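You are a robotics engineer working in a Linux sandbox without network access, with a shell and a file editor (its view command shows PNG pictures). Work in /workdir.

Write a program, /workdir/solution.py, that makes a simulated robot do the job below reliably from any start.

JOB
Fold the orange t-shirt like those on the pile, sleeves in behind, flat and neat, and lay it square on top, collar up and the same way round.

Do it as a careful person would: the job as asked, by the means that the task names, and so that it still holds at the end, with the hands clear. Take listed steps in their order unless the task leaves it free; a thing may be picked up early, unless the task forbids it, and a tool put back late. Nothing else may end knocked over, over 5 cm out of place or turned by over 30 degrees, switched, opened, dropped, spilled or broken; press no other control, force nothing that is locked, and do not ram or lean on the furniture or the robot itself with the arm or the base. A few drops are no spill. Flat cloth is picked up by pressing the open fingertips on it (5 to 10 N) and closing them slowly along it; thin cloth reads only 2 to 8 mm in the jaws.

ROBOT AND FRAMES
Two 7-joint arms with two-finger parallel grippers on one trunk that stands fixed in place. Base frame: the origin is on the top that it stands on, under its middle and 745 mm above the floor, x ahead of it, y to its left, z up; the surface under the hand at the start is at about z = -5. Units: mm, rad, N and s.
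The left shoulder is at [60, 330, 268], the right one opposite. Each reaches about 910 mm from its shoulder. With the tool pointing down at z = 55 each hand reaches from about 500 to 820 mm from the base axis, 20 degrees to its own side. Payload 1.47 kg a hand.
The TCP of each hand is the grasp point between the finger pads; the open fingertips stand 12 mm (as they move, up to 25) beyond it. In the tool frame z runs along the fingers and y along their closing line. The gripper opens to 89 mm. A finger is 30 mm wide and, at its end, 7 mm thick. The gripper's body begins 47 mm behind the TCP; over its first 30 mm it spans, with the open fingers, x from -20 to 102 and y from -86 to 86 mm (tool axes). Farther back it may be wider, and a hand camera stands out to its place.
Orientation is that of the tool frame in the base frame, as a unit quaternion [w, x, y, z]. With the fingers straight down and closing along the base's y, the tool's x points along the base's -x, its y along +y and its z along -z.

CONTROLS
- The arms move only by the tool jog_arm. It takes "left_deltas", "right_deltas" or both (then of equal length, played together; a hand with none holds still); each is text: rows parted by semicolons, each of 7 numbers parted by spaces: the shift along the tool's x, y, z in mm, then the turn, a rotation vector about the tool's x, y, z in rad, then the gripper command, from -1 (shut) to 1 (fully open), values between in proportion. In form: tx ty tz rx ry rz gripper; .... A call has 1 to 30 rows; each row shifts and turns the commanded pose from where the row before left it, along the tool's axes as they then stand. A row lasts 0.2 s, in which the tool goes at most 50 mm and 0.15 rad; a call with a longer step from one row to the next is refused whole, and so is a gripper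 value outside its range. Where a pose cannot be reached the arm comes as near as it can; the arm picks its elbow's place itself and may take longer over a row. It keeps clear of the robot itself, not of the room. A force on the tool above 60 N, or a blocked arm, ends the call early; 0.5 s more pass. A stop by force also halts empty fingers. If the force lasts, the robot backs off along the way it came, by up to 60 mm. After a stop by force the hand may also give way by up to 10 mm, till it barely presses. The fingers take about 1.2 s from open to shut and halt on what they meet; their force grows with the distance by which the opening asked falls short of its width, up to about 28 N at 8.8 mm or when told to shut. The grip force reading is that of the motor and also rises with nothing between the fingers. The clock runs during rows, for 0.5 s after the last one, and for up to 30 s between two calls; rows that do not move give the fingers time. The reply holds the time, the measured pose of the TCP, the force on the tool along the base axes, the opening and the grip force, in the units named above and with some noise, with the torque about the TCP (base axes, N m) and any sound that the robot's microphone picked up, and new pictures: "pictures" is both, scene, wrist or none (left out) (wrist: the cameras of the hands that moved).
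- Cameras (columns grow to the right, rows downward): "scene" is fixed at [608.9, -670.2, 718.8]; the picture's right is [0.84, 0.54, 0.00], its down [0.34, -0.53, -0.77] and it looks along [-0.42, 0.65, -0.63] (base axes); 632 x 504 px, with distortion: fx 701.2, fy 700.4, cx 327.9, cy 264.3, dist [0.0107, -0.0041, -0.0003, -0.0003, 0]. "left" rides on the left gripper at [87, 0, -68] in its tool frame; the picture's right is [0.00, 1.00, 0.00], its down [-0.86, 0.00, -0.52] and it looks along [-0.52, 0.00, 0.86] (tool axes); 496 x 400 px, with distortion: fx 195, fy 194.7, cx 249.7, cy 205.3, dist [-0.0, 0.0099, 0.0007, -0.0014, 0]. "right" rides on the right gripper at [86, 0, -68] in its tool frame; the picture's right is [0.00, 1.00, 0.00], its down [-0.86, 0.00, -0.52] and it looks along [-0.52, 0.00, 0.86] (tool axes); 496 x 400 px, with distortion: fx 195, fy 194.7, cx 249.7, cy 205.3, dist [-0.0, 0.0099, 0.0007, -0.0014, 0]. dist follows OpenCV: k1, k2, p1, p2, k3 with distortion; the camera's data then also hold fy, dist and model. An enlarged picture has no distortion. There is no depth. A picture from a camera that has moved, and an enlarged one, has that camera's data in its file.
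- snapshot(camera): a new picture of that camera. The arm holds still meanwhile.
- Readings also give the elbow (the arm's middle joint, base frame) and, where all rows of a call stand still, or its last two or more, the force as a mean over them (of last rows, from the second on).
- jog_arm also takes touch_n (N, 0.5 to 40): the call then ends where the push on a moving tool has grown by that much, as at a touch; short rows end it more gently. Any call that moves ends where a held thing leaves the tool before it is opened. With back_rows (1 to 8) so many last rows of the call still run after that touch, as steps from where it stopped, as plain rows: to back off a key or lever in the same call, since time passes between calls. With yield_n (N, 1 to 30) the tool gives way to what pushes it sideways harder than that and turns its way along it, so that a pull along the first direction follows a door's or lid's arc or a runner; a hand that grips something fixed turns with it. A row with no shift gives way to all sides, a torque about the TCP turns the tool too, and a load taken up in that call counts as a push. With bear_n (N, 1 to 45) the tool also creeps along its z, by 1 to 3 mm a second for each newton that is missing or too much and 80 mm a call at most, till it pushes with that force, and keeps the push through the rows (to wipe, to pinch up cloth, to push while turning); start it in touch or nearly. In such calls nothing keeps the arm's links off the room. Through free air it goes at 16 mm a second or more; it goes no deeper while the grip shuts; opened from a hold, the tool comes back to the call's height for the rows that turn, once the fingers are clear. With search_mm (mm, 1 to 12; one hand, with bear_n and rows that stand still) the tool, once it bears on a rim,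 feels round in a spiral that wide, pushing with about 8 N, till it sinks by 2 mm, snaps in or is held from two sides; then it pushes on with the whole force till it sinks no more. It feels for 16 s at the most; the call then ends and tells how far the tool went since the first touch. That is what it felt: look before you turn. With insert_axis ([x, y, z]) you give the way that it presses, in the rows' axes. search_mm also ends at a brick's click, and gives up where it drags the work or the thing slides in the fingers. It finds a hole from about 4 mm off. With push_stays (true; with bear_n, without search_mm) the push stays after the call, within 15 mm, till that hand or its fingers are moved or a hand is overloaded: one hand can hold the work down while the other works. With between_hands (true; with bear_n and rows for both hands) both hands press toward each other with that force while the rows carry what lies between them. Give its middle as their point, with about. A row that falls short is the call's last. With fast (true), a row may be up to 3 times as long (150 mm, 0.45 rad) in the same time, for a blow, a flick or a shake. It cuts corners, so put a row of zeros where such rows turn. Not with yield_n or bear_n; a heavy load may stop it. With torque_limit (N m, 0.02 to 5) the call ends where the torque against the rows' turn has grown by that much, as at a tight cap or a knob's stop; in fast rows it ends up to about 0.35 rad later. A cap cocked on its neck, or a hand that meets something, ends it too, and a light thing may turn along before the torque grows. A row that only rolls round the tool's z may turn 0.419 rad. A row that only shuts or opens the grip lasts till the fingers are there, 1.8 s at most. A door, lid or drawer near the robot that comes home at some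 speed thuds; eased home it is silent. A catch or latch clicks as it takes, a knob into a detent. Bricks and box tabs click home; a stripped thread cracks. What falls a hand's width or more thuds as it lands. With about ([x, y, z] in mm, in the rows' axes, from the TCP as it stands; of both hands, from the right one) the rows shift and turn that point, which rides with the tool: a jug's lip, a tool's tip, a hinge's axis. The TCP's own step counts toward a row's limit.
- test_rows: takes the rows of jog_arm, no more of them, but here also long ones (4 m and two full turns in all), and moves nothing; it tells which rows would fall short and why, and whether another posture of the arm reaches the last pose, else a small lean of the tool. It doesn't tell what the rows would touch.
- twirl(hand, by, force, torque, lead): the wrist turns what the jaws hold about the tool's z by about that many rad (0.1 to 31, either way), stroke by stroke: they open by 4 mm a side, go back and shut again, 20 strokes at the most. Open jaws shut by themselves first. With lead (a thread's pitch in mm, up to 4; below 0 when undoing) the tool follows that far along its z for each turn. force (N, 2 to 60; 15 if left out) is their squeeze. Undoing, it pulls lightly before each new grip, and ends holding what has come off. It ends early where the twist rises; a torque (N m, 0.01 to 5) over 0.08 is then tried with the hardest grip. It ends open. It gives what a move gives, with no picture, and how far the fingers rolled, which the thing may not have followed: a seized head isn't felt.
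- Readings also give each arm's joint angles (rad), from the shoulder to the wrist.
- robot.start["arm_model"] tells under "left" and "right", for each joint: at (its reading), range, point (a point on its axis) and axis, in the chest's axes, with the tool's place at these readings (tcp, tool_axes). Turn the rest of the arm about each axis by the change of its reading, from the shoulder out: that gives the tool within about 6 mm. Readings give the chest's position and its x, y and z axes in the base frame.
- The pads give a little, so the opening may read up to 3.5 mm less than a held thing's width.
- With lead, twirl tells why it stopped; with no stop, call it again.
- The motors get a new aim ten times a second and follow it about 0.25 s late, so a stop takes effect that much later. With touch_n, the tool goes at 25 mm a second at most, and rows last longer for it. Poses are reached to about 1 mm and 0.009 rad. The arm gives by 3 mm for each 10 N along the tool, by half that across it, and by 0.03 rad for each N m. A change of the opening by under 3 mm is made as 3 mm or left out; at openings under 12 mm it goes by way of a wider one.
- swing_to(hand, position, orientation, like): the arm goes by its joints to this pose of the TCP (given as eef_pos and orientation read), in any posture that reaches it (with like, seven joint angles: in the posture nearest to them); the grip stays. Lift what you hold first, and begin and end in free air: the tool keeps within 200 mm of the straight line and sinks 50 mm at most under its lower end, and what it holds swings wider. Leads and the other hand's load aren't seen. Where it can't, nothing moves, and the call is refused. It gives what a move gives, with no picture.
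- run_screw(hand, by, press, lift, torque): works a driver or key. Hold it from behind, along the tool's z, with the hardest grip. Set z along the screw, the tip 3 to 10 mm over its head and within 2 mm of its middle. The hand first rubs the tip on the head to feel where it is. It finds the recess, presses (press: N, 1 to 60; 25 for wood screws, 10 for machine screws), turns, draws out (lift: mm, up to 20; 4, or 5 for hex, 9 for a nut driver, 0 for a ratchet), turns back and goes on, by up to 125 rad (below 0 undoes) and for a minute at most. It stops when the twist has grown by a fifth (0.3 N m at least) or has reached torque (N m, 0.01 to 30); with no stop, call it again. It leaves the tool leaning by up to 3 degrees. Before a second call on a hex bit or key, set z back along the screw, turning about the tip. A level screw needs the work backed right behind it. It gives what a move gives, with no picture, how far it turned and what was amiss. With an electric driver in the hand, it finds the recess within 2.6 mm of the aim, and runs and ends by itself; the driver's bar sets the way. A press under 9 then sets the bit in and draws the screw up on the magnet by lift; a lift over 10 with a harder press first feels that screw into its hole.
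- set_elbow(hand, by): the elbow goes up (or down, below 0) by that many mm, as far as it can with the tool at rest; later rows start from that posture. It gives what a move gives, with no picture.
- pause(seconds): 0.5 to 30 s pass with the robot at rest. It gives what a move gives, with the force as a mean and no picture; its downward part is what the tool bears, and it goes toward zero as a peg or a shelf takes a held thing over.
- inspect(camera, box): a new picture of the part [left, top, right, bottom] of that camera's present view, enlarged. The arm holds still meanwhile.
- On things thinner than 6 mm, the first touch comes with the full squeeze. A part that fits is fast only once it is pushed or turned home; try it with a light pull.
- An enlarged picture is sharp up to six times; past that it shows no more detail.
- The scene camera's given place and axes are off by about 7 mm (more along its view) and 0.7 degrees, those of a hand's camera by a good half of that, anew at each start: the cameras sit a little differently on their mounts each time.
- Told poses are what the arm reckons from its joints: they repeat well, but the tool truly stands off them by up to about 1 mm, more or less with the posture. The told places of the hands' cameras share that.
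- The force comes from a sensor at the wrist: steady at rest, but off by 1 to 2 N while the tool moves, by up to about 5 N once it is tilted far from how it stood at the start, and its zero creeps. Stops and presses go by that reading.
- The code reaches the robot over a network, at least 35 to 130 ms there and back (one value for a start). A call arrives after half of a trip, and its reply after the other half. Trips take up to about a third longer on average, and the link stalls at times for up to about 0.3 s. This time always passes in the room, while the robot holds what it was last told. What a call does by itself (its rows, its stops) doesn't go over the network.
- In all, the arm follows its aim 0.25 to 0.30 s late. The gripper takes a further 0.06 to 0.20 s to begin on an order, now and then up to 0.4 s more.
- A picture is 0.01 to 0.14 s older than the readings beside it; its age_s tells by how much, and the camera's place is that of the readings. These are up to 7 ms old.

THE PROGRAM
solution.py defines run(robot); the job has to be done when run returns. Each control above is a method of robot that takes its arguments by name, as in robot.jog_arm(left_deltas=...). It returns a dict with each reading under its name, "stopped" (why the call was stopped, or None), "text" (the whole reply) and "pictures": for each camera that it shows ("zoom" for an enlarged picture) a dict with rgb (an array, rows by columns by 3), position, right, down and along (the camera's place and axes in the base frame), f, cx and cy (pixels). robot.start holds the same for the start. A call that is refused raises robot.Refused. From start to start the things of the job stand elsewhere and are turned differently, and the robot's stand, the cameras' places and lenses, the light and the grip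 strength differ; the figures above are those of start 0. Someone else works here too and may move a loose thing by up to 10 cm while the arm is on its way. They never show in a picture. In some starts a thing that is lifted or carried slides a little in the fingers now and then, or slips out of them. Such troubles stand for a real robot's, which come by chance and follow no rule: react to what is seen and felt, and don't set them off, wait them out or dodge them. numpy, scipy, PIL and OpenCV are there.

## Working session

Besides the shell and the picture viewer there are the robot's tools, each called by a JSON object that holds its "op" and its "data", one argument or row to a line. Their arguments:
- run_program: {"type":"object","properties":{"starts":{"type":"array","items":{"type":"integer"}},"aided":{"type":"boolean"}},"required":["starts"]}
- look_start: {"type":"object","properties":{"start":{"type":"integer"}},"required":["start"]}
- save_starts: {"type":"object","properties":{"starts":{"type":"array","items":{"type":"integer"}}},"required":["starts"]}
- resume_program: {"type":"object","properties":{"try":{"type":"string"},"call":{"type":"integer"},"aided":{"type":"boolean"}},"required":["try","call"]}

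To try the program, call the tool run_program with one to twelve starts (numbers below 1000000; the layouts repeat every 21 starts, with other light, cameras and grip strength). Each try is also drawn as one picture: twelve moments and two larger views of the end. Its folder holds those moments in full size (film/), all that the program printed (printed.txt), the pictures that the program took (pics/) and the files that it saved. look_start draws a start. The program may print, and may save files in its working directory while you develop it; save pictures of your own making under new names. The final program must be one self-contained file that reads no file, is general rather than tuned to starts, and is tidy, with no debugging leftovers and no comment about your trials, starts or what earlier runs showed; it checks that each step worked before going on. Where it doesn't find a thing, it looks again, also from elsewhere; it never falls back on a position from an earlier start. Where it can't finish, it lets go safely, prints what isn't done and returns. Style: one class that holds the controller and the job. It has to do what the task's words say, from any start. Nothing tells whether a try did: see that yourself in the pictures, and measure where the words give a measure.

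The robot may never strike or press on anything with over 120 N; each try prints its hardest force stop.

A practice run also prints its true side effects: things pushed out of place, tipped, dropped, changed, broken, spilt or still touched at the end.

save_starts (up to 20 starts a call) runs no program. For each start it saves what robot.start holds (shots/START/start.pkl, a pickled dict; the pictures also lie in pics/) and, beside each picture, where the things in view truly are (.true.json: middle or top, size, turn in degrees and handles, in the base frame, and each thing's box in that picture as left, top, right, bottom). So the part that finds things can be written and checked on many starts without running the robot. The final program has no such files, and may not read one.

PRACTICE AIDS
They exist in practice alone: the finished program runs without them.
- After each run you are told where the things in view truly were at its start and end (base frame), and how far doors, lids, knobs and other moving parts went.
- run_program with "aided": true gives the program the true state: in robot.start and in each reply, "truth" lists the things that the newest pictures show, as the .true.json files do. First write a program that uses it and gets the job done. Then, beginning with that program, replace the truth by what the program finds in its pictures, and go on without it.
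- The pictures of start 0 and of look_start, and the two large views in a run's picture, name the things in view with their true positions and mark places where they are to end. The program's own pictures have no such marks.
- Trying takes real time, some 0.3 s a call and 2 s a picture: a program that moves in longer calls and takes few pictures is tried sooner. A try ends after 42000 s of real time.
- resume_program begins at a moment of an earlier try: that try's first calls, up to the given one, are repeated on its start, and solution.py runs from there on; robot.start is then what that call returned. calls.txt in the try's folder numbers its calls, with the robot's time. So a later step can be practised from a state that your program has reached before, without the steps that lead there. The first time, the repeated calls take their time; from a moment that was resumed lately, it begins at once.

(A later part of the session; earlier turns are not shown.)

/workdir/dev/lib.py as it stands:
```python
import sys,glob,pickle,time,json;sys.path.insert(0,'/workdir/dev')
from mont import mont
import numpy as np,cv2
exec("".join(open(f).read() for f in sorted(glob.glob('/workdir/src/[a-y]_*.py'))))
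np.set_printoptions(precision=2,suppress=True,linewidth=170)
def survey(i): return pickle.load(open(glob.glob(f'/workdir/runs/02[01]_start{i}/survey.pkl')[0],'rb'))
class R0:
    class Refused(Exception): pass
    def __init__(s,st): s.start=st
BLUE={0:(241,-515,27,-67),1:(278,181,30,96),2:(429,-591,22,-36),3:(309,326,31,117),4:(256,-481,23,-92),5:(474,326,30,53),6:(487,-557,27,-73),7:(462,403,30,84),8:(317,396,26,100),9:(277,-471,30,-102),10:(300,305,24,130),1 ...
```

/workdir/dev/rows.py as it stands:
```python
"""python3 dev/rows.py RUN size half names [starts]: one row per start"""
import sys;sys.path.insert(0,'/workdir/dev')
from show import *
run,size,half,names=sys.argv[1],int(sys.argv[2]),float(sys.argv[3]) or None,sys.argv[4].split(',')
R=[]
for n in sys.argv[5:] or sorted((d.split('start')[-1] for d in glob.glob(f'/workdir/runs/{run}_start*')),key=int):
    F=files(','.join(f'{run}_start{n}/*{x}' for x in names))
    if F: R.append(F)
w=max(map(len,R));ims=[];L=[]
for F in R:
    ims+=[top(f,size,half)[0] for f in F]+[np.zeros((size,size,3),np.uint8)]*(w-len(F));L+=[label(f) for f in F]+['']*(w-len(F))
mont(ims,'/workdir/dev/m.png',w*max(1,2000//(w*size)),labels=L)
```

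{"op": "run_program", "data": {
  "starts": [147,148,150,151,152,153,154,156,157,159,161,165],
  "aided": true
}}

```text
start 147: the program ran to its end; ended at 336 s after 103 calls; force stops 0; side effects: none; picture: runs/045_start147/film.png
truly, at the start (base frame, mm): orange t-shirt middle [255.0, -180.0, 21.0], its own corners (two of the hem, then the upper outer ends) [[271.0, -169.0, -3.0], [204.0, -164.0, -3.0], [162.0, -161.0, 1.0], [353.0, -169.0, -4.0]], the middle of its top edge [161.0, -114.0, -3.0], 24% lying open; folded blue t-shirt middle [241.0, -515.0, 27.0], turned -67.0 degrees; folded green t-shirt middle [249.0, -501.0, 5.0], turned -70.0 degrees
truly, at the end (base frame, mm): orange t-shirt middle [237.0, -519.0, 51.0], its own corners (two of the hem, then the upper outer ends) [[302.0, -478.0, 44.0], [315.0, -518.0, 52.0], [239.0, -465.0, 62.0], [300.0, -495.0, 53.0]], the middle of its top edge [338.0, -489.0, 39.0], 26% lying open
Done: the orange shirt lies folded on the pile.

start 148: the program ran to its end; ended at 895 s after 296 calls; force stops 0; side effects: none; picture: runs/045_start148/film.png
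truly, at the start (base frame, mm): orange t-shirt middle [223.0, -232.0, 25.0], its own corners (two of the hem, then the upper outer ends) [[204.0, -233.0, 0.0], [259.0, -271.0, 0.0], [294.0, -295.0, 4.0], [132.0, -192.0, 0.0]], the middle of its top edge [272.0, -336.0, 1.0], 24% lying open; folded blue t-shirt middle [278.0, 181.0, 30.0], turned 96.0 degrees; folded green t-shirt middle [266.0, 170.0, 9.0], turned 93.0 degrees
truly, at the end (base frame, mm): orange t-shirt middle [236.0, -138.0, 6.0], its own corners (two of the hem, then the upper outer ends) [[452.0, -17.0, 14.0], [185.0, 68.0, 1.0], [-25.0, -182.0, 10.0], [416.0, -301.0, 12.0]], the middle of its top edge [228.0, -124.0, 13.0], 68% lying open
Trouble in free_hem: there is no free way for the arms.
Trouble in free_hem: there is no free way for the arms.
Trouble in free_hem: a move fell short.
Trouble in free_hem: stopped in row 3 (right hand): the held thing left the tool; the commanded pose is now the measured one.
Trouble in free_hem: stopped in row 4 (right hand): the held thing left the tool; the commanded pose is now the measured one.
Trouble in free_hem: the arms have no room for the next step.
Trouble in free_hem: the arms have no room for the next step.
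Trouble in fold_and_stack: the shirt does not come to lie flat on its face.
Not done: the orange shirt does not lie neatly folded on the pile.

start 150: the program ran to its end; ended at 504 s after 136 calls; force stops 0; side effects: none; picture: runs/045_start150/film.png
truly, at the start (base frame, mm): orange t-shirt middle [205.0, -68.0, 26.0], its own corners (two of the hem, then the upper outer ends) [[186.0, -69.0, 1.0], [241.0, -107.0, 1.0], [276.0, -131.0, 5.0], [114.0, -29.0, 1.0]], the middle of its top edge [253.0, -172.0, 1.0], 24% lying open; folded blue t-shirt middle [309.0, 326.0, 31.0], turned 117.0 degrees; folded green t-shirt middle [303.0, 321.0, 10.0], turned 114.0 degrees
truly, at the end (base frame, mm): orange t-shirt middle [318.0, 327.0, 58.0], its own corners (two of the hem, then the upper outer ends) [[271.0, 263.0, 50.0], [236.0, 341.0, 50.0], [283.0, 407.0, 60.0], [319.0, 266.0, 50.0]], the middle of its top edge [224.0, 269.0, 43.0], 26% lying open
Done: the orange shirt lies folded on the pile.

start 151: the program ran to its end; ended at 358 s after 119 calls; force stops 0; side effects: none; picture: runs/045_start151/film.png
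truly, at the start (base frame, mm): orange t-shirt middle [266.0, -110.0, 18.0], its own corners (two of the hem, then the upper outer ends) [[285.0, -113.0, -7.0], [241.0, -63.0, -7.0], [212.0, -32.0, -3.0], [345.0, -170.0, -7.0]], the middle of its top edge [244.0, 3.0, -6.0], 24% lying open; folded blue t-shirt middle [256.0, -481.0, 23.0], turned -92.0 degrees; folded green t-shirt middle [267.0, -477.0, 2.0], turned -95.0 degrees
truly, at the end (base frame, mm): orange t-shirt middle [244.0, -494.0, 47.0], its own corners (two of the hem, then the upper outer ends) [[324.0, -479.0, 42.0], [308.0, -538.0, 40.0], [277.0, -450.0, 43.0], [284.0, -389.0, 37.0]], the middle of its top edge [351.0, -518.0, 35.0], 27% lying open
Trouble in fold_and_stack: the folded shirt came undone.
Not done: the orange shirt does not lie neatly folded on the pile.

start 152: the program ran to its end; ended at 354 s after 108 calls; force stops 0; side effects: none; picture: runs/045_start152/film.png
truly, at the start (base frame, mm): orange t-shirt middle [176.0, 55.0, 25.0], its own corners (two of the hem, then the upper outer ends) [[163.0, 69.0, 0.0], [165.0, 3.0, 0.0], [167.0, -39.0, 4.0], [153.0, 151.0, 0.0]], the middle of its top edge [121.0, -46.0, 0.0], 24% lying open; folded blue t-shirt middle [474.0, 326.0, 30.0], turned 53.0 degrees; folded green t-shirt middle [458.0, 326.0, 9.0], turned 50.0 degrees
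truly, at the end (base frame, mm): orange t-shirt middle [476.0, 378.0, 54.0], its own corners (two of the hem, then the upper outer ends) [[388.0, 402.0, 45.0], [416.0, 449.0, 48.0], [477.0, 364.0, 46.0], [427.0, 355.0, 49.0]], the middle of its top edge [376.0, 432.0, 42.0], 27% lying open
Done: the orange shirt lies folded on the pile.

start 153: the program ran to its end; ended at 327 s after 98 calls; force stops 0; side effects: none; picture: runs/045_start153/film.png
truly, at the start (base frame, mm): orange t-shirt middle [204.0, -148.0, 21.0], its own corners (two of the hem, then the upper outer ends) [[217.0, -134.0, -3.0], [151.0, -144.0, -3.0], [109.0, -151.0, 1.0], [297.0, -114.0, -3.0]], the middle of its top edge [97.0, -106.0, -3.0], 24% lying open; folded blue t-shirt middle [487.0, -557.0, 27.0], turned -73.0 degrees; folded green t-shirt middle [491.0, -547.0, 6.0], turned -76.0 degrees
truly, at the end (base frame, mm): orange t-shirt middle [475.0, -558.0, 51.0], its own corners (two of the hem, then the upper outer ends) [[531.0, -463.0, 45.0], [548.0, -574.0, 51.0], [516.0, -511.0, 43.0], [426.0, -473.0, 25.0]], the middle of its top edge [580.0, -537.0, 39.0], 29% lying open
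Trouble in fold_and_stack: the folded shirt came undone.
Not done: the orange shirt does not lie neatly folded on the pile.

start 154: the program ran to its end; ended at 245 s after 66 calls; force stops 0; side effects: none; picture: runs/045_start154/film.png
truly, at the start (base frame, mm): orange t-shirt middle [314.0, -16.0, 25.0], its own corners (two of the hem, then the upper outer ends) [[296.0, -12.0, 0.0], [338.0, -64.0, 0.0], [365.0, -96.0, 4.0], [238.0, 47.0, 0.0]], the middle of its top edge [332.0, -129.0, 0.0], 24% lying open; folded blue t-shirt middle [462.0, 404.0, 30.0], turned 84.0 degrees; folded green t-shirt middle [449.0, 400.0, 9.0], turned 81.0 degrees
truly, at the end (base frame, mm): orange t-shirt middle [302.0, -5.0, 5.0], its own corners (two of the hem, then the upper outer ends) [[232.0, 237.0, 10.0], [384.0, 199.0, 14.0], [266.0, -133.0, 6.0], [147.0, -101.0, 19.0]], the middle of its top edge [289.0, -207.0, 1.0], 69% lying open; folded blue t-shirt middle [463.0, 421.0, 30.0], turned 78.0 degrees; folded green t-shirt middle [453.0, 423.0, 9.0], turned 75.0 degrees
Trouble in fold_and_stack: there is no free way for the arms.
Not done: the orange shirt does not lie neatly folded on the pile.

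start 156: the program ran to its end; ended at 336 s after 108 calls; force stops 0; side effects: none; picture: runs/045_start156/film.png
truly, at the start (base frame, mm): orange t-shirt middle [240.0, -14.0, 24.0], its own corners (two of the hem, then the upper outer ends) [[258.0, -7.0, 0.0], [195.0, 14.0, 0.0], [154.0, 26.0, 4.0], [339.0, -25.0, 0.0]], the middle of its top edge [164.0, 72.0, 0.0], 24% lying open; folded blue t-shirt middle [277.0, -471.0, 30.0], turned -102.0 degrees; folded green t-shirt middle [287.0, -474.0, 9.0], turned -105.0 degrees
truly, at the end (base frame, mm): orange t-shirt middle [269.0, -464.0, 53.0], its own corners (two of the hem, then the upper outer ends) [[343.0, -464.0, 51.0], [335.0, -516.0, 54.0], [323.0, -446.0, 55.0], [300.0, -375.0, 24.0]], the middle of its top edge [379.0, -500.0, 42.0], 28% lying open
Done: the orange shirt lies folded on the pile.

start 157: the program ran to its end; ended at 385 s after 120 calls; force stops 0; side effects: none; picture: runs/045_start157/film.png
truly, at the start (base frame, mm): orange t-shirt middle [303.0, -188.0, 18.0], its own corners (two of the hem, then the upper outer ends) [[287.0, -199.0, -6.0], [353.0, -205.0, -6.0], [396.0, -208.0, -2.0], [205.0, -199.0, -7.0]], the middle of its top edge [396.0, -255.0, -6.0], 24% lying open; folded blue t-shirt middle [299.0, 300.0, 23.0], turned 137.0 degrees; folded green t-shirt middle [296.0, 294.0, 2.0], turned 135.0 degrees
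truly, at the end (base frame, mm): orange t-shirt middle [296.0, 313.0, 47.0], its own corners (two of the hem, then the upper outer ends) [[284.0, 219.0, 43.0], [225.0, 287.0, 39.0], [308.0, 256.0, 53.0], [347.0, 202.0, 29.0]], the middle of its top edge [207.0, 258.0, 36.0], 28% lying open
Trouble in fold_and_stack: the folded shirt came undone.
Not done: the orange shirt does not lie neatly folded on the pile.

start 159: the program ran to its end; ended at 505 s after 186 calls; force stops 1, the hardest at 61 N; side effects: wh pile was pushed out of place; wh pile was pushed out of place; picture: runs/045_start159/film.png
truly, at the start (base frame, mm): orange t-shirt middle [254.0, -238.0, 23.0], its own corners (two of the hem, then the upper outer ends) [[236.0, -244.0, -2.0], [299.0, -267.0, -2.0], [339.0, -281.0, 2.0], [156.0, -223.0, -2.0]], the middle of its top edge [327.0, -327.0, -1.0], 24% lying open; folded blue t-shirt middle [238.0, 121.0, 28.0], turned 92.0 degrees; folded green t-shirt middle [226.0, 115.0, 7.0], turned 89.0 degrees
truly, at the end (base frame, mm): orange t-shirt middle [333.0, -293.0, 11.0], its own corners (two of the hem, then the upper outer ends) [[356.0, -361.0, 4.0], [333.0, -364.0, 6.0], [384.0, -328.0, 17.0], [386.0, -270.0, 10.0]], the middle of its top edge [361.0, -386.0, -1.0], 25% lying open
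Trouble in fold_once: stopped in row 4 (right hand): the held thing left the tool; the commanded pose is now the measured one.
Trouble in fold_once: stopped in row 4 (right hand): the force on the tool passed its limit at 61 N (the readings are from after the stop); the commanded pose is now the measured one.
Trouble in lay_on_pile: there is no free way for the arms.
Trouble in lay_on_pile: there is no free way for the arms.
Trouble in lay_on_pile: there is no free way for the arms.
Trouble in lay_on_pile: there is no free way for the arms.
Trouble in fold_and_stack: the folded shirt does not come to lie square on the pile.
Not done: the orange shirt does not lie neatly folded on the pile.

start 161: the program ran to its end; ended at 501 s after 156 calls; force stops 0; side effects: none; picture: runs/045_start161/film.png
truly, at the start (base frame, mm): orange t-shirt middle [163.0, 78.0, 18.0], its own corners (two of the hem, then the upper outer ends) [[145.0, 81.0, -6.0], [190.0, 32.0, -6.0], [219.0, 1.0, -2.0], [83.0, 135.0, -7.0]], the middle of its top edge [189.0, -34.0, -6.0], 24% lying open; folded blue t-shirt middle [394.0, 403.0, 24.0], turned 75.0 degrees; folded green t-shirt middle [380.0, 398.0, 3.0], turned 72.0 degrees
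truly, at the end (base frame, mm): orange t-shirt middle [189.0, 154.0, 16.0], its own corners (two of the hem, then the upper outer ends) [[191.0, 227.0, 0.0], [166.0, 214.0, 30.0], [149.0, 185.0, -2.0], [157.0, 205.0, -1.0]], the middle of its top edge [157.0, 258.0, 7.0], 17% lying open
Trouble in free_hem: a move fell short.
Trouble in lay_on_pile: a move fell short.
Trouble in fold_and_stack: the folded shirt came undone.
Not done: the orange shirt does not lie neatly folded on the pile.

start 165: the program ran to its end; ended at 340 s after 104 calls; force stops 0; side effects: none; picture: runs/045_start165/film.png
truly, at the start (base frame, mm): orange t-shirt middle [292.0, 271.0, 16.0], its own corners (two of the hem, then the upper outer ends) [[311.0, 272.0, -8.0], [258.0, 312.0, -8.0], [224.0, 337.0, -4.0], [381.0, 229.0, -9.0]], the middle of its top edge [248.0, 377.0, -8.0], 24% lying open; folded blue t-shirt middle [178.0, -85.0, 22.0], turned -98.0 degrees; folded green t-shirt middle [189.0, -83.0, 0.0], turned -101.0 degrees
truly, at the end (base frame, mm): orange t-shirt middle [172.0, -86.0, 46.0], its own corners (two of the hem, then the upper outer ends) [[269.0, -94.0, 42.0], [230.0, -135.0, 41.0], [214.0, -43.0, 58.0], [177.0, -25.0, 41.0]], the middle of its top edge [279.0, -90.0, 34.0], 25% lying open
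Done: the orange shirt lies folded on the pile.
```

```bash
cd /workdir; for d in runs/045_*; do echo $d $(tail -1 $d/log.txt | cut -c1-30) $(ls $d/*.pkl | sed 's/.*\///;s/.pkl//'); done; python3 dev/rows.py 045 285 0 turn_over,fold,stack 147 150 151 152 153 154
```

```text
runs/045_start147 #103 [2193s t=None] LIES 3 Tru 01_see_pile 02_spread 03_trail_out 04_free_hem 05_turn_over 06_fold 07_fold 08_fold 09_see_pile 10_stack
runs/045_start148 #296 [4328s t=894.7] move<tr 01_see_pile 02_spread 03_spread 04_spread 05_spread 06_trail_out 07_free_hem 08_free_hem 09_spread 10_trail_out 11_free_hem 12_free_hem 13_spread 14_trail_out 15_free_hem 16_spread 17_trail_out 18_free_hem 19_free_hem 20_free_hem 21_spread 22_trail_out 23_free_hem 24_free_hem
runs/045_start150 #136 [3203s t=None] LIES 3 Tru 01_see_pile 02_spread 03_trail_out 04_free_hem 05_turn_over 06_turn_over 07_turn_over 08_fold 09_fold 10_fold 11_see_pile 12_stack 13_stack
runs/045_start151 #119 [2682s t=358.0] move<tr 01_see_pile 02_spread 03_trail_out 04_free_hem 05_turn_over 06_fold 07_fold 08_fold 09_see_pile 10_stack 11_stack 12_stack
runs/045_start152 #108 [2525s t=None] LIES 3 Tru 01_see_pile 02_spread 03_trail_out 04_free_hem 05_turn_over 06_fold 07_fold 08_fold 09_see_pile 10_see_pile 11_stack 12_stack
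runs/045_start153 #98 [2329s t=326.6] move<try 01_see_pile 02_spread 03_trail_out 04_free_hem 05_turn_over 06_fold 07_fold 08_fold 09_see_pile 10_stack
runs/045_start154 #66 [1606s t=244.8] move<try 01_see_pile 02_spread 03_trail_out 04_free_hem 05_turn_over
runs/045_start156 #108 [2582s t=None] LIES 3 Tru 01_see_pile 02_spread 03_trail_out 04_free_hem 05_turn_over 06_fold 07_fold 08_fold 09_see_pile 10_stack 11_stack
runs/045_start157 #120 [2790s t=385.4] move<tr 01_see_pile 02_spread 03_trail_out 04_free_hem 05_turn_over 06_fold 07_fold 08_fold 09_see_pile 10_stack 11_stack 12_stack
runs/045_start159 #186 [2342s t=504.5] move<tr 01_see_pile 02_spread 03_trail_out 04_free_hem 05_turn_over 06_fold 07_fold 08_fold 09_fold 10_fold 11_fold 12_fold 13_fold 14_see_pile 15_see_pile 16_stack 17_stack 18_stack 19_stack 20_stack 21_stack 22_stack 23_stack 24_stack 25_stack 26_stack 27_stack
runs/045_start161 #156 [3334s t=500.9] move<tr 01_see_pile 02_spread 03_trail_out 04_spread 05_trail_out 06_free_hem 07_free_hem 08_turn_over 09_fold 10_fold 11_fold 12_see_pile 13_see_pile 14_stack 15_stack 16_stack
runs/045_start165 #104 [2167s t=None] LIES 3 Tru 01_see_pile 02_spread 03_trail_out 04_free_hem 05_turn_over 06_fold 07_fold 08_fold 09_see_pile 10_stack
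```

View /workdir/dev/m.png

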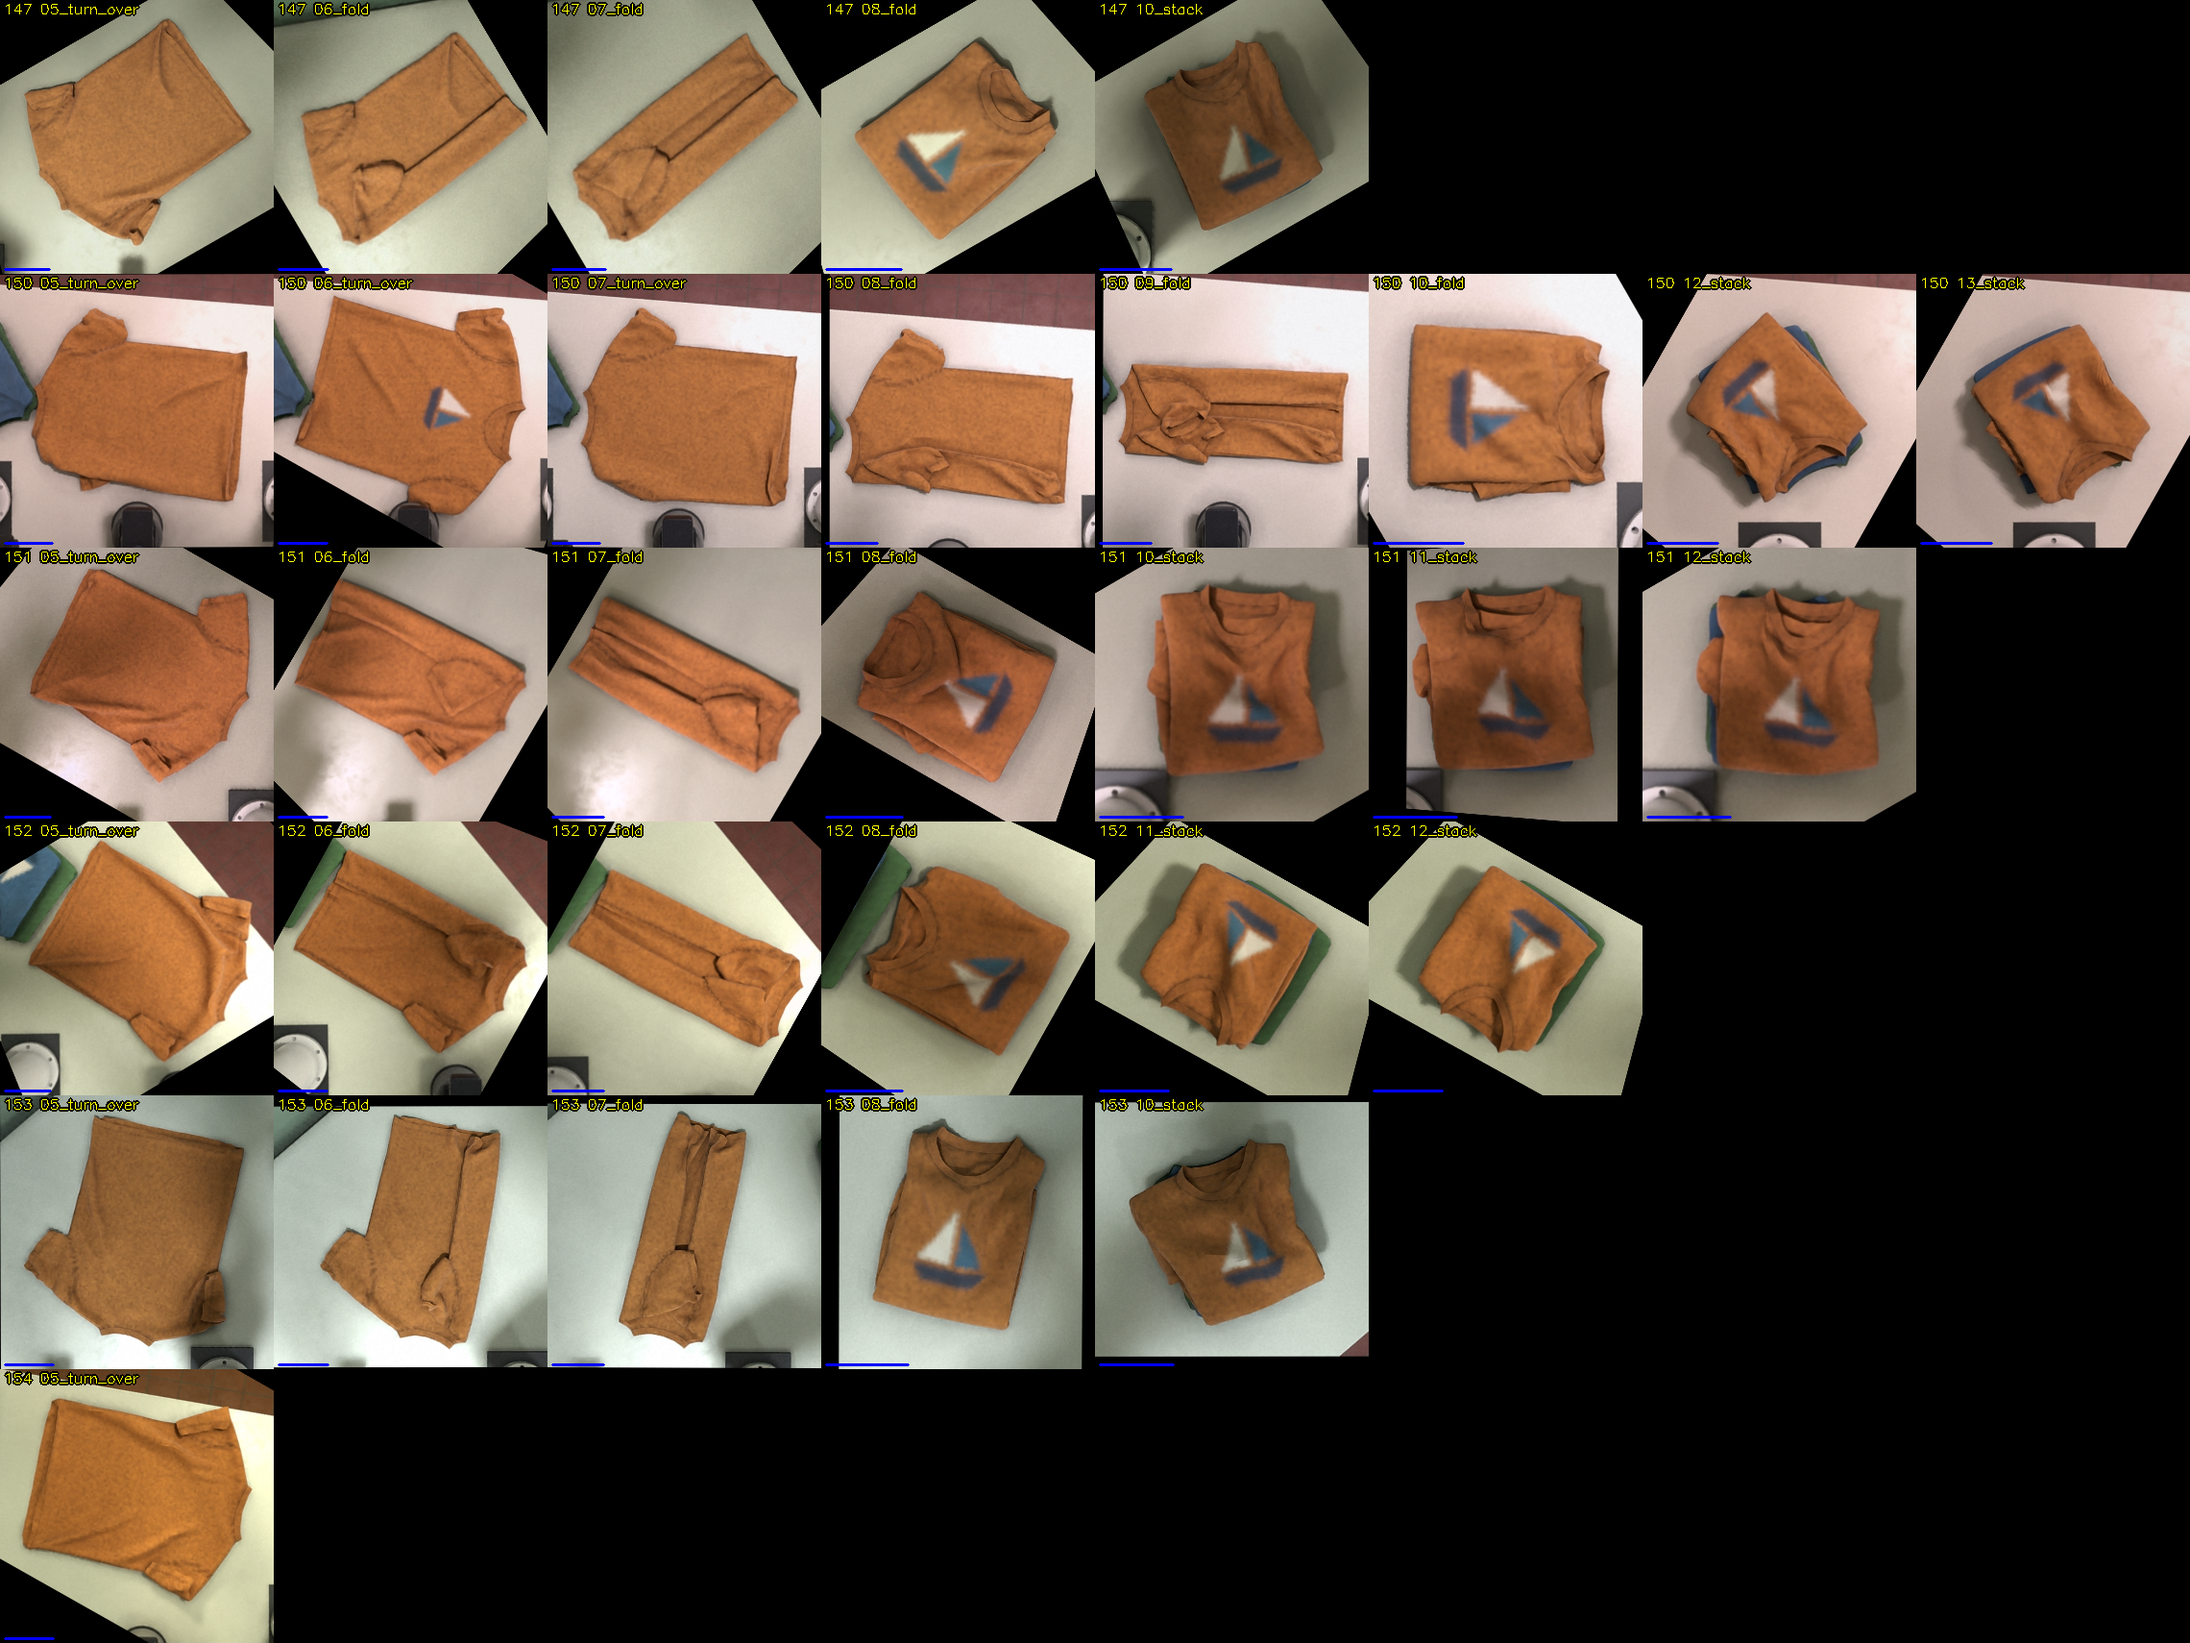

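```bash
cd /workdir && python3 dev/show.py '045_start156/*turn,045_start156/*fold,045_start156/*stack,045_start157/*turn,045_start157/*fold,045_start157/*stack,045_start159/*turn,045_start159/*fold,045_start159/17,045_start161/*turn,045_start161/*fold,045_start161/16,045_start165/*turn,045_start165/*fold,045_start165/*stack' 7 280; for s in 148 154 159 161; do echo == $s; grep -h -B3 "TROUBLE" runs/045_start$s/log.txt | cut -c1-260 | head -22; done
```

```text
== 148
#20 [375s t=None] SITE trail_out cost=21 [150.96   6.46   5.59] 23s
#20 [376s t=None] HOLD room=21 cost=2 0:[110.0, -189.0] yaw=-0.4 tilt=0.12,0.12 j3=0.1
#21 [391s t=102.8]   move<settle<approach<reach_for<reach_for  253 119 492 o=27.6 F=0 0 1 q=1.0 -0.4 0.0 1.6 -0.3 2.0 2.0 | 248 -289 492 o=88.7 F=-0 0 0 q=-0.1 -0.6 -0.0 1.8 0.3 2.1 -2.1
#21 [392s t=102.8] TROUBLE free_hem: there is no free way for the arms
--
#72 [473s t=175.4] REFUSED swing_to it found no way there; nothing moved
#73 [475s t=177.6]   swing<swing<approach<reach_for<reach_for  265 394 584 o=27.6 F=0 0 0 q=-0.3 -0.4 0.0 1.3 0.0 2.2 1.1 | 117 -537 583 o=88.7 F=-0 0 0 q=-1.2 -0.4 -0.0 1.3 -0.0 2.3 -1.6
#74 [475s t=177.6] REFUSED swing_to it found no way there; nothing moved
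#74 [475s t=177.6] TROUBLE free_hem: there is no free way for the arms
--
#84 [683s t=224.9]   move<take_hold<trail_out<free_hem  111 -184 28 o=4.7 F=-0 1 7 q=1.4 0.4 0.1 2.1 0.2 0.5 0.9 | 271 -287 583 o=88.7 F=-0 -0 0 q=0.2 -0.4 -0.0 1.3 -0.0 2.2 1.6
#85 [717s t=226.5]   move<trail_out<free_hem  110 -183 176 o=4.3 F=-0 -0 -1 q=1.4 0.2 0.1 2.0 0.1 0.9 1.0 | 271 -287 583 o=88.7 F=-0 0 0 q=0.2 -0.4 -0.0 1.3 -0.0 2.2 1.6 SHORT ['(row 5: the arm would meet the other arm; short by 6.0 mm and 0.0 rad)']
#85 [717s t=226.5] TIGHT [36. 81. -0.]
#85 [717s t=226.5] TROUBLE free_hem: a move fell short
--
#134 [1855s t=374.0]   move<take_hold<free_hem  316 -44 26 o=2.8 F=0 2 9 q=0.7 0.3 0.3 2.3 -0.1 0.6 1.5 | 16 -212 25 o=40.9 F=0 1 4 q=1.4 -0.4 0.6 3.1 0.4 0.9 -1.5
#135 [1888s t=376.2]   move<take_hold<free_hem  316 -44 26 o=2.8 F=0 2 9 q=0.7 0.3 0.3 2.3 -0.1 0.6 1.5 | 17 -216 24 o=4.7 F=0 2 3 q=1.4 -0.4 0.6 3.1 0.4 0.9 -1.5
#136 [1909s t=377.3]   move<free_hem STOP stopped in row 3 (right hand): the held thing left the tool; the commanded pose is now the measured one 313 -43 100 o=2.8 F=0 -0 1 q=0.7 0.2 0.3 2.2 -0.0 0.8 1.5 | 19 -214 99 o=0.0 F=-0 0 0 q=1.5 -1.0 0.4 3.1 0.4 1.3 -
#136 [1909s t=377.3] TROUBLE free_hem: stopped in row 3 (right hand): the held thing left the tool; the commanded pose is now the measured one
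--
#179 [2704s t=519.3]   move<take_hold<free_hem  160 58 27 o=28.5 F=0 0 2 q=0.7 -0.1 0.6 2.9 0.2 0.4 -1.0 | 30 -179 28 o=28.5 F=-1 2 6 q=1.8 -0.4 0.0 3.1 -0.0 0.8 1.1
#180 [2770s t=525.7]   move<take_hold<free_hem  160 56 26 o=2.5 F=-1 0 9 q=0.7 -0.1 0.6 2.9 0.2 0.4 -1.0 | 32 -182 26 o=1.9 F=0 -1 8 q=1.8 -0.4 0.1 3.1 -0.0 0.8 1.1
== 154
#62 [1432s t=233.7]   move<take_hold<fold_once  518 169 27 o=29.5 F=0 1 3 q=0.2 0.4 0.1 2.2 -0.1 0.6 -1.4 | 501 -172 27 o=29.5 F=0 -0 4 q=0.7 0.4 -0.3 2.2 0.2 0.6 -1.2
#63 [1475s t=236.1]   move<take_hold<fold_once  517 170 26 o=2.5 F=-1 0 6 q=0.2 0.4 0.1 2.2 -0.1 0.6 -1.4 | 500 -173 27 o=2.9 F=-1 0 7 q=0.7 0.4 -0.3 2.3 0.2 0.5 -1.2
#64 [1603s t=242.2]   move<fold_once  393 195 131 o=24.5 F=0 0 -0 q=-1.2 -0.7 1.2 2.5 -2.0 -0.7 0.7 | 271 -128 130 o=23.8 F=-0 2 -0 q=1.0 -0.6 0.1 3.0 -0.7 0.7 0.2
#64 [1604s t=242.2] TROUBLE fold_and_stack: there is no free way for the arms
== 159
#56 [1292s t=232.0]   move<take_hold<fold_once  57 -86 26 o=29.6 F=0 -1 5 q=1.7 0.3 -0.1 2.3 0.1 0.7 -0.0 | 198 -390 25 o=31.2 F=2 1 4 q=0.7 -1.2 -1.5 3.0 -1.2 1.5 -1.2
#57 [1332s t=234.4]   move<take_hold<fold_once  57 -85 25 o=2.1 F=1 -1 6 q=1.7 0.3 -0.1 2.3 0.1 0.7 -0.1 | 194 -390 23 o=3.6 F=-3 -0 23 q=0.7 -1.2 -1.5 3.0 -1.2 1.5 -1.2
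#58 [1356s t=235.9]   move<fold_once STOP stopped in row 4 (right hand): the held thing left the tool; the commanded pose is now the measured one 96 -76 92 o=2.1 F=0 -0 1 q=1.6 0.1 -0.1 2.3 0.2 0.9 -0.2 | 211 -383 54 o=0.0 F=0 0 -1 q=0.8 -1.2 -1.3 3.0 -1.1 1.5
#58 [1356s t=235.9] TROUBLE fold_once: stopped in row 4 (right hand): the held thing left the tool; the commanded pose is now the measured one
--
#91 [1784s t=308.5]   swing<swing<approach<reach_for<reach_for  189 -13 121 o=23.6 F=1 0 0 q=1.2 -0.2 0.1 2.6 -0.3 0.7 1.7 | 333 26 120 o=50.0 F=0 0 -0 q=0.8 0.2 0.0 2.1 0.1 1.1 0.6
#92 [1785s t=309.9]   move<settle<approach<reach_for<reach_for  189 -13 121 o=49.6 F=1 0 0 q=1.2 -0.2 0.1 2.6 -0.3 0.7 1.7 | 333 26 121 o=50.0 F=0 0 -1 q=0.8 0.2 0.0 2.1 0.1 1.1 0.6
#93 [1804s t=311.6]   move<take_hold<fold_once STOP stopped in row 4 (right hand): the force on the tool passed its limit at 61 N (the readings are from after the stop); the commanded pose is now the measured one 190 -15 30 o=51.1 F=-0 -0 4 q=1.1 0.1 0.1 2.6 -
#93 [1804s t=311.6] TROUBLE fold_once: stopped in row 4 (right hand): the force on the tool passed its limit at 61 N (the readings are from after the stop); the commanded pose is now the measured one
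--
#120 [2212s t=None] LOOK 15_see_pile z=-3.3 own=[[356, -361, 4], [333, -364, 6], [384, -328, 17], [386, -270, 10]] neck=[361, -386, -1] open=0.25 top=39.0
#120 [2213s t=None] HOLD room=-5 cost=155 1:[402.0, -290.0] yaw=-1.3 tilt=0.42,0.42 j3=0.0
#121 [2215s t=364.8]   move<settle<approach<reach_for<reach_for  156 66 491 o=88.7 F=0 -0 1 q=1.3 -0.3 0.1 1.6 -0.2 2.1 2.4 | 253 -339 492 o=56.0 F=1 0 -1 q=-0.0 -0.7 -0.0 1.9 -0.0 2.0 -0.6
#121 [2216s t=364.8] TROUBLE lay_on_pile: there is no free way for the arms
--
#136 [2242s t=None] LIES 3 True miss=25 sur=3 up=True [ 358.76 -393.86    1.83]
#136 [2244s t=None] HOLD room=-5 cost=155 1:[402.0, -290.0] yaw=-1.3 tilt=0.42,0.42 j3=0.0
#137 [2246s t=397.8]   move<settle<approach<reach_for<reach_for  361 257 471 o=88.7 F=0 -0 0 q=-0.6 -0.5 0.5 1.7 0.3 1.9 1.2 | 286 -370 491 o=56.0 F=1 0 -1 q=-0.2 -0.6 0.0 1.8 0.0 2.0 -1.2
#137 [2246s t=397.8] TROUBLE lay_on_pile: there is no free way for the arms
--
#152 [2274s t=None] LIES 3 True miss=24 sur=3 up=True [ 358.51 -393.39    1.83]
#152 [2276s t=None] HOLD room=-5 cost=155 1:[402.0, -290.0] yaw=-1.3 tilt=0.42,0.42 j3=0.0
== 161
#33 [716s t=130.0]   move<take_hold<free_hem  88 89 22 o=28.8 F=0 0 6 q=1.4 -0.2 0.1 3.0 0.3 0.4 1.5 | 475 230 21 o=28.5 F=1 1 5 q=0.9 1.1 0.1 1.0 -0.0 1.0 -2.5
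#34 [893s t=136.4]   move<take_hold<free_hem  88 90 22 o=4.3 F=0 -0 5 q=1.4 -0.2 0.1 3.0 0.3 0.4 1.5 | 475 231 21 o=5.9 F=0 1 7 q=0.9 1.1 0.1 1.0 -0.0 1.0 -2.5
#35 [1027s t=141.4]   move<free_hem  106 -126 399 o=4.3 F=0 0 -0 q=1.2 -0.0 0.2 1.6 0.1 1.6 1.7 | 482 -4 389 o=5.3 F=-0 -0 0 q=0.6 0.2 0.1 1.3 -0.0 1.6 -2.8 SHORT ['(row 18: the arm would meet the other arm; short by 12.0 mm and 0.0 rad)']
#35 [1027s t=141.4] TROUBLE free_hem: a move fell short
--
#132 [2855s t=438.1]   move<lay_on_pile  225 192 576 o=88.3 F=0 0 -0 q=0.7 -0.5 0.0 1.4 0.0 2.2 -1.6 | 225 175 23 o=8.1 F=-0 -1 4 q=1.1 0.7 0.0 1.7 0.4 1.0 -0.8
#133 [2938s t=444.8]   move<lay_on_pile  225 192 576 o=88.3 F=0 0 -0 q=0.7 -0.5 0.0 1.4 0.0 2.2 -1.6 | 372 425 186 o=6.8 F=1 -1 -1 q=1.2 1.0 0.1 0.8 -0.1 0.8 -1.6
#134 [2952s t=446.1]   move<lay_on_pile  225 192 576 o=88.3 F=0 0 0 q=0.7 -0.5 0.0 1.4 0.0 2.2 -1.6 | 377 452 170 o=6.8 F=0 -1 -0 q=1.2 1.3 0.1 0.3 -0.1 0.9 -1.6 SHORT ['(row 2: the arm is stretched; short by 30.0 mm and 0.0 rad)']
#134 [2952s t=446.1] TROUBLE lay_on_pile: a move fell short
--
#153 [3332s t=499.1]   swing<swing<approach<look<look  150 102 486 o=88.3 F=-0 0 0 q=1.3 -0.4 0.0 1.7 -0.2 2.1 2.3 | 360 -248 467 o=88.7 F=1 -0 -0 q=1.1 -0.6 -0.5 1.8 -0.3 1.9 -0.7
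#154 [3333s t=None] LOOK 16_stack z=-8.1 own=[[191, 227, 0], [166, 214, 30], [149, 185, -2], [157, 205, -1]] neck=[157, 258, 7] open=0.17 top=53.0
#154 [3333s t=None] LIES 3 False miss=84 sur=27 up=True [ 93.59 204.42   5.93]
#154 [3333s t=None] TROUBLE fold_and_stack: the folded shirt came undone
```

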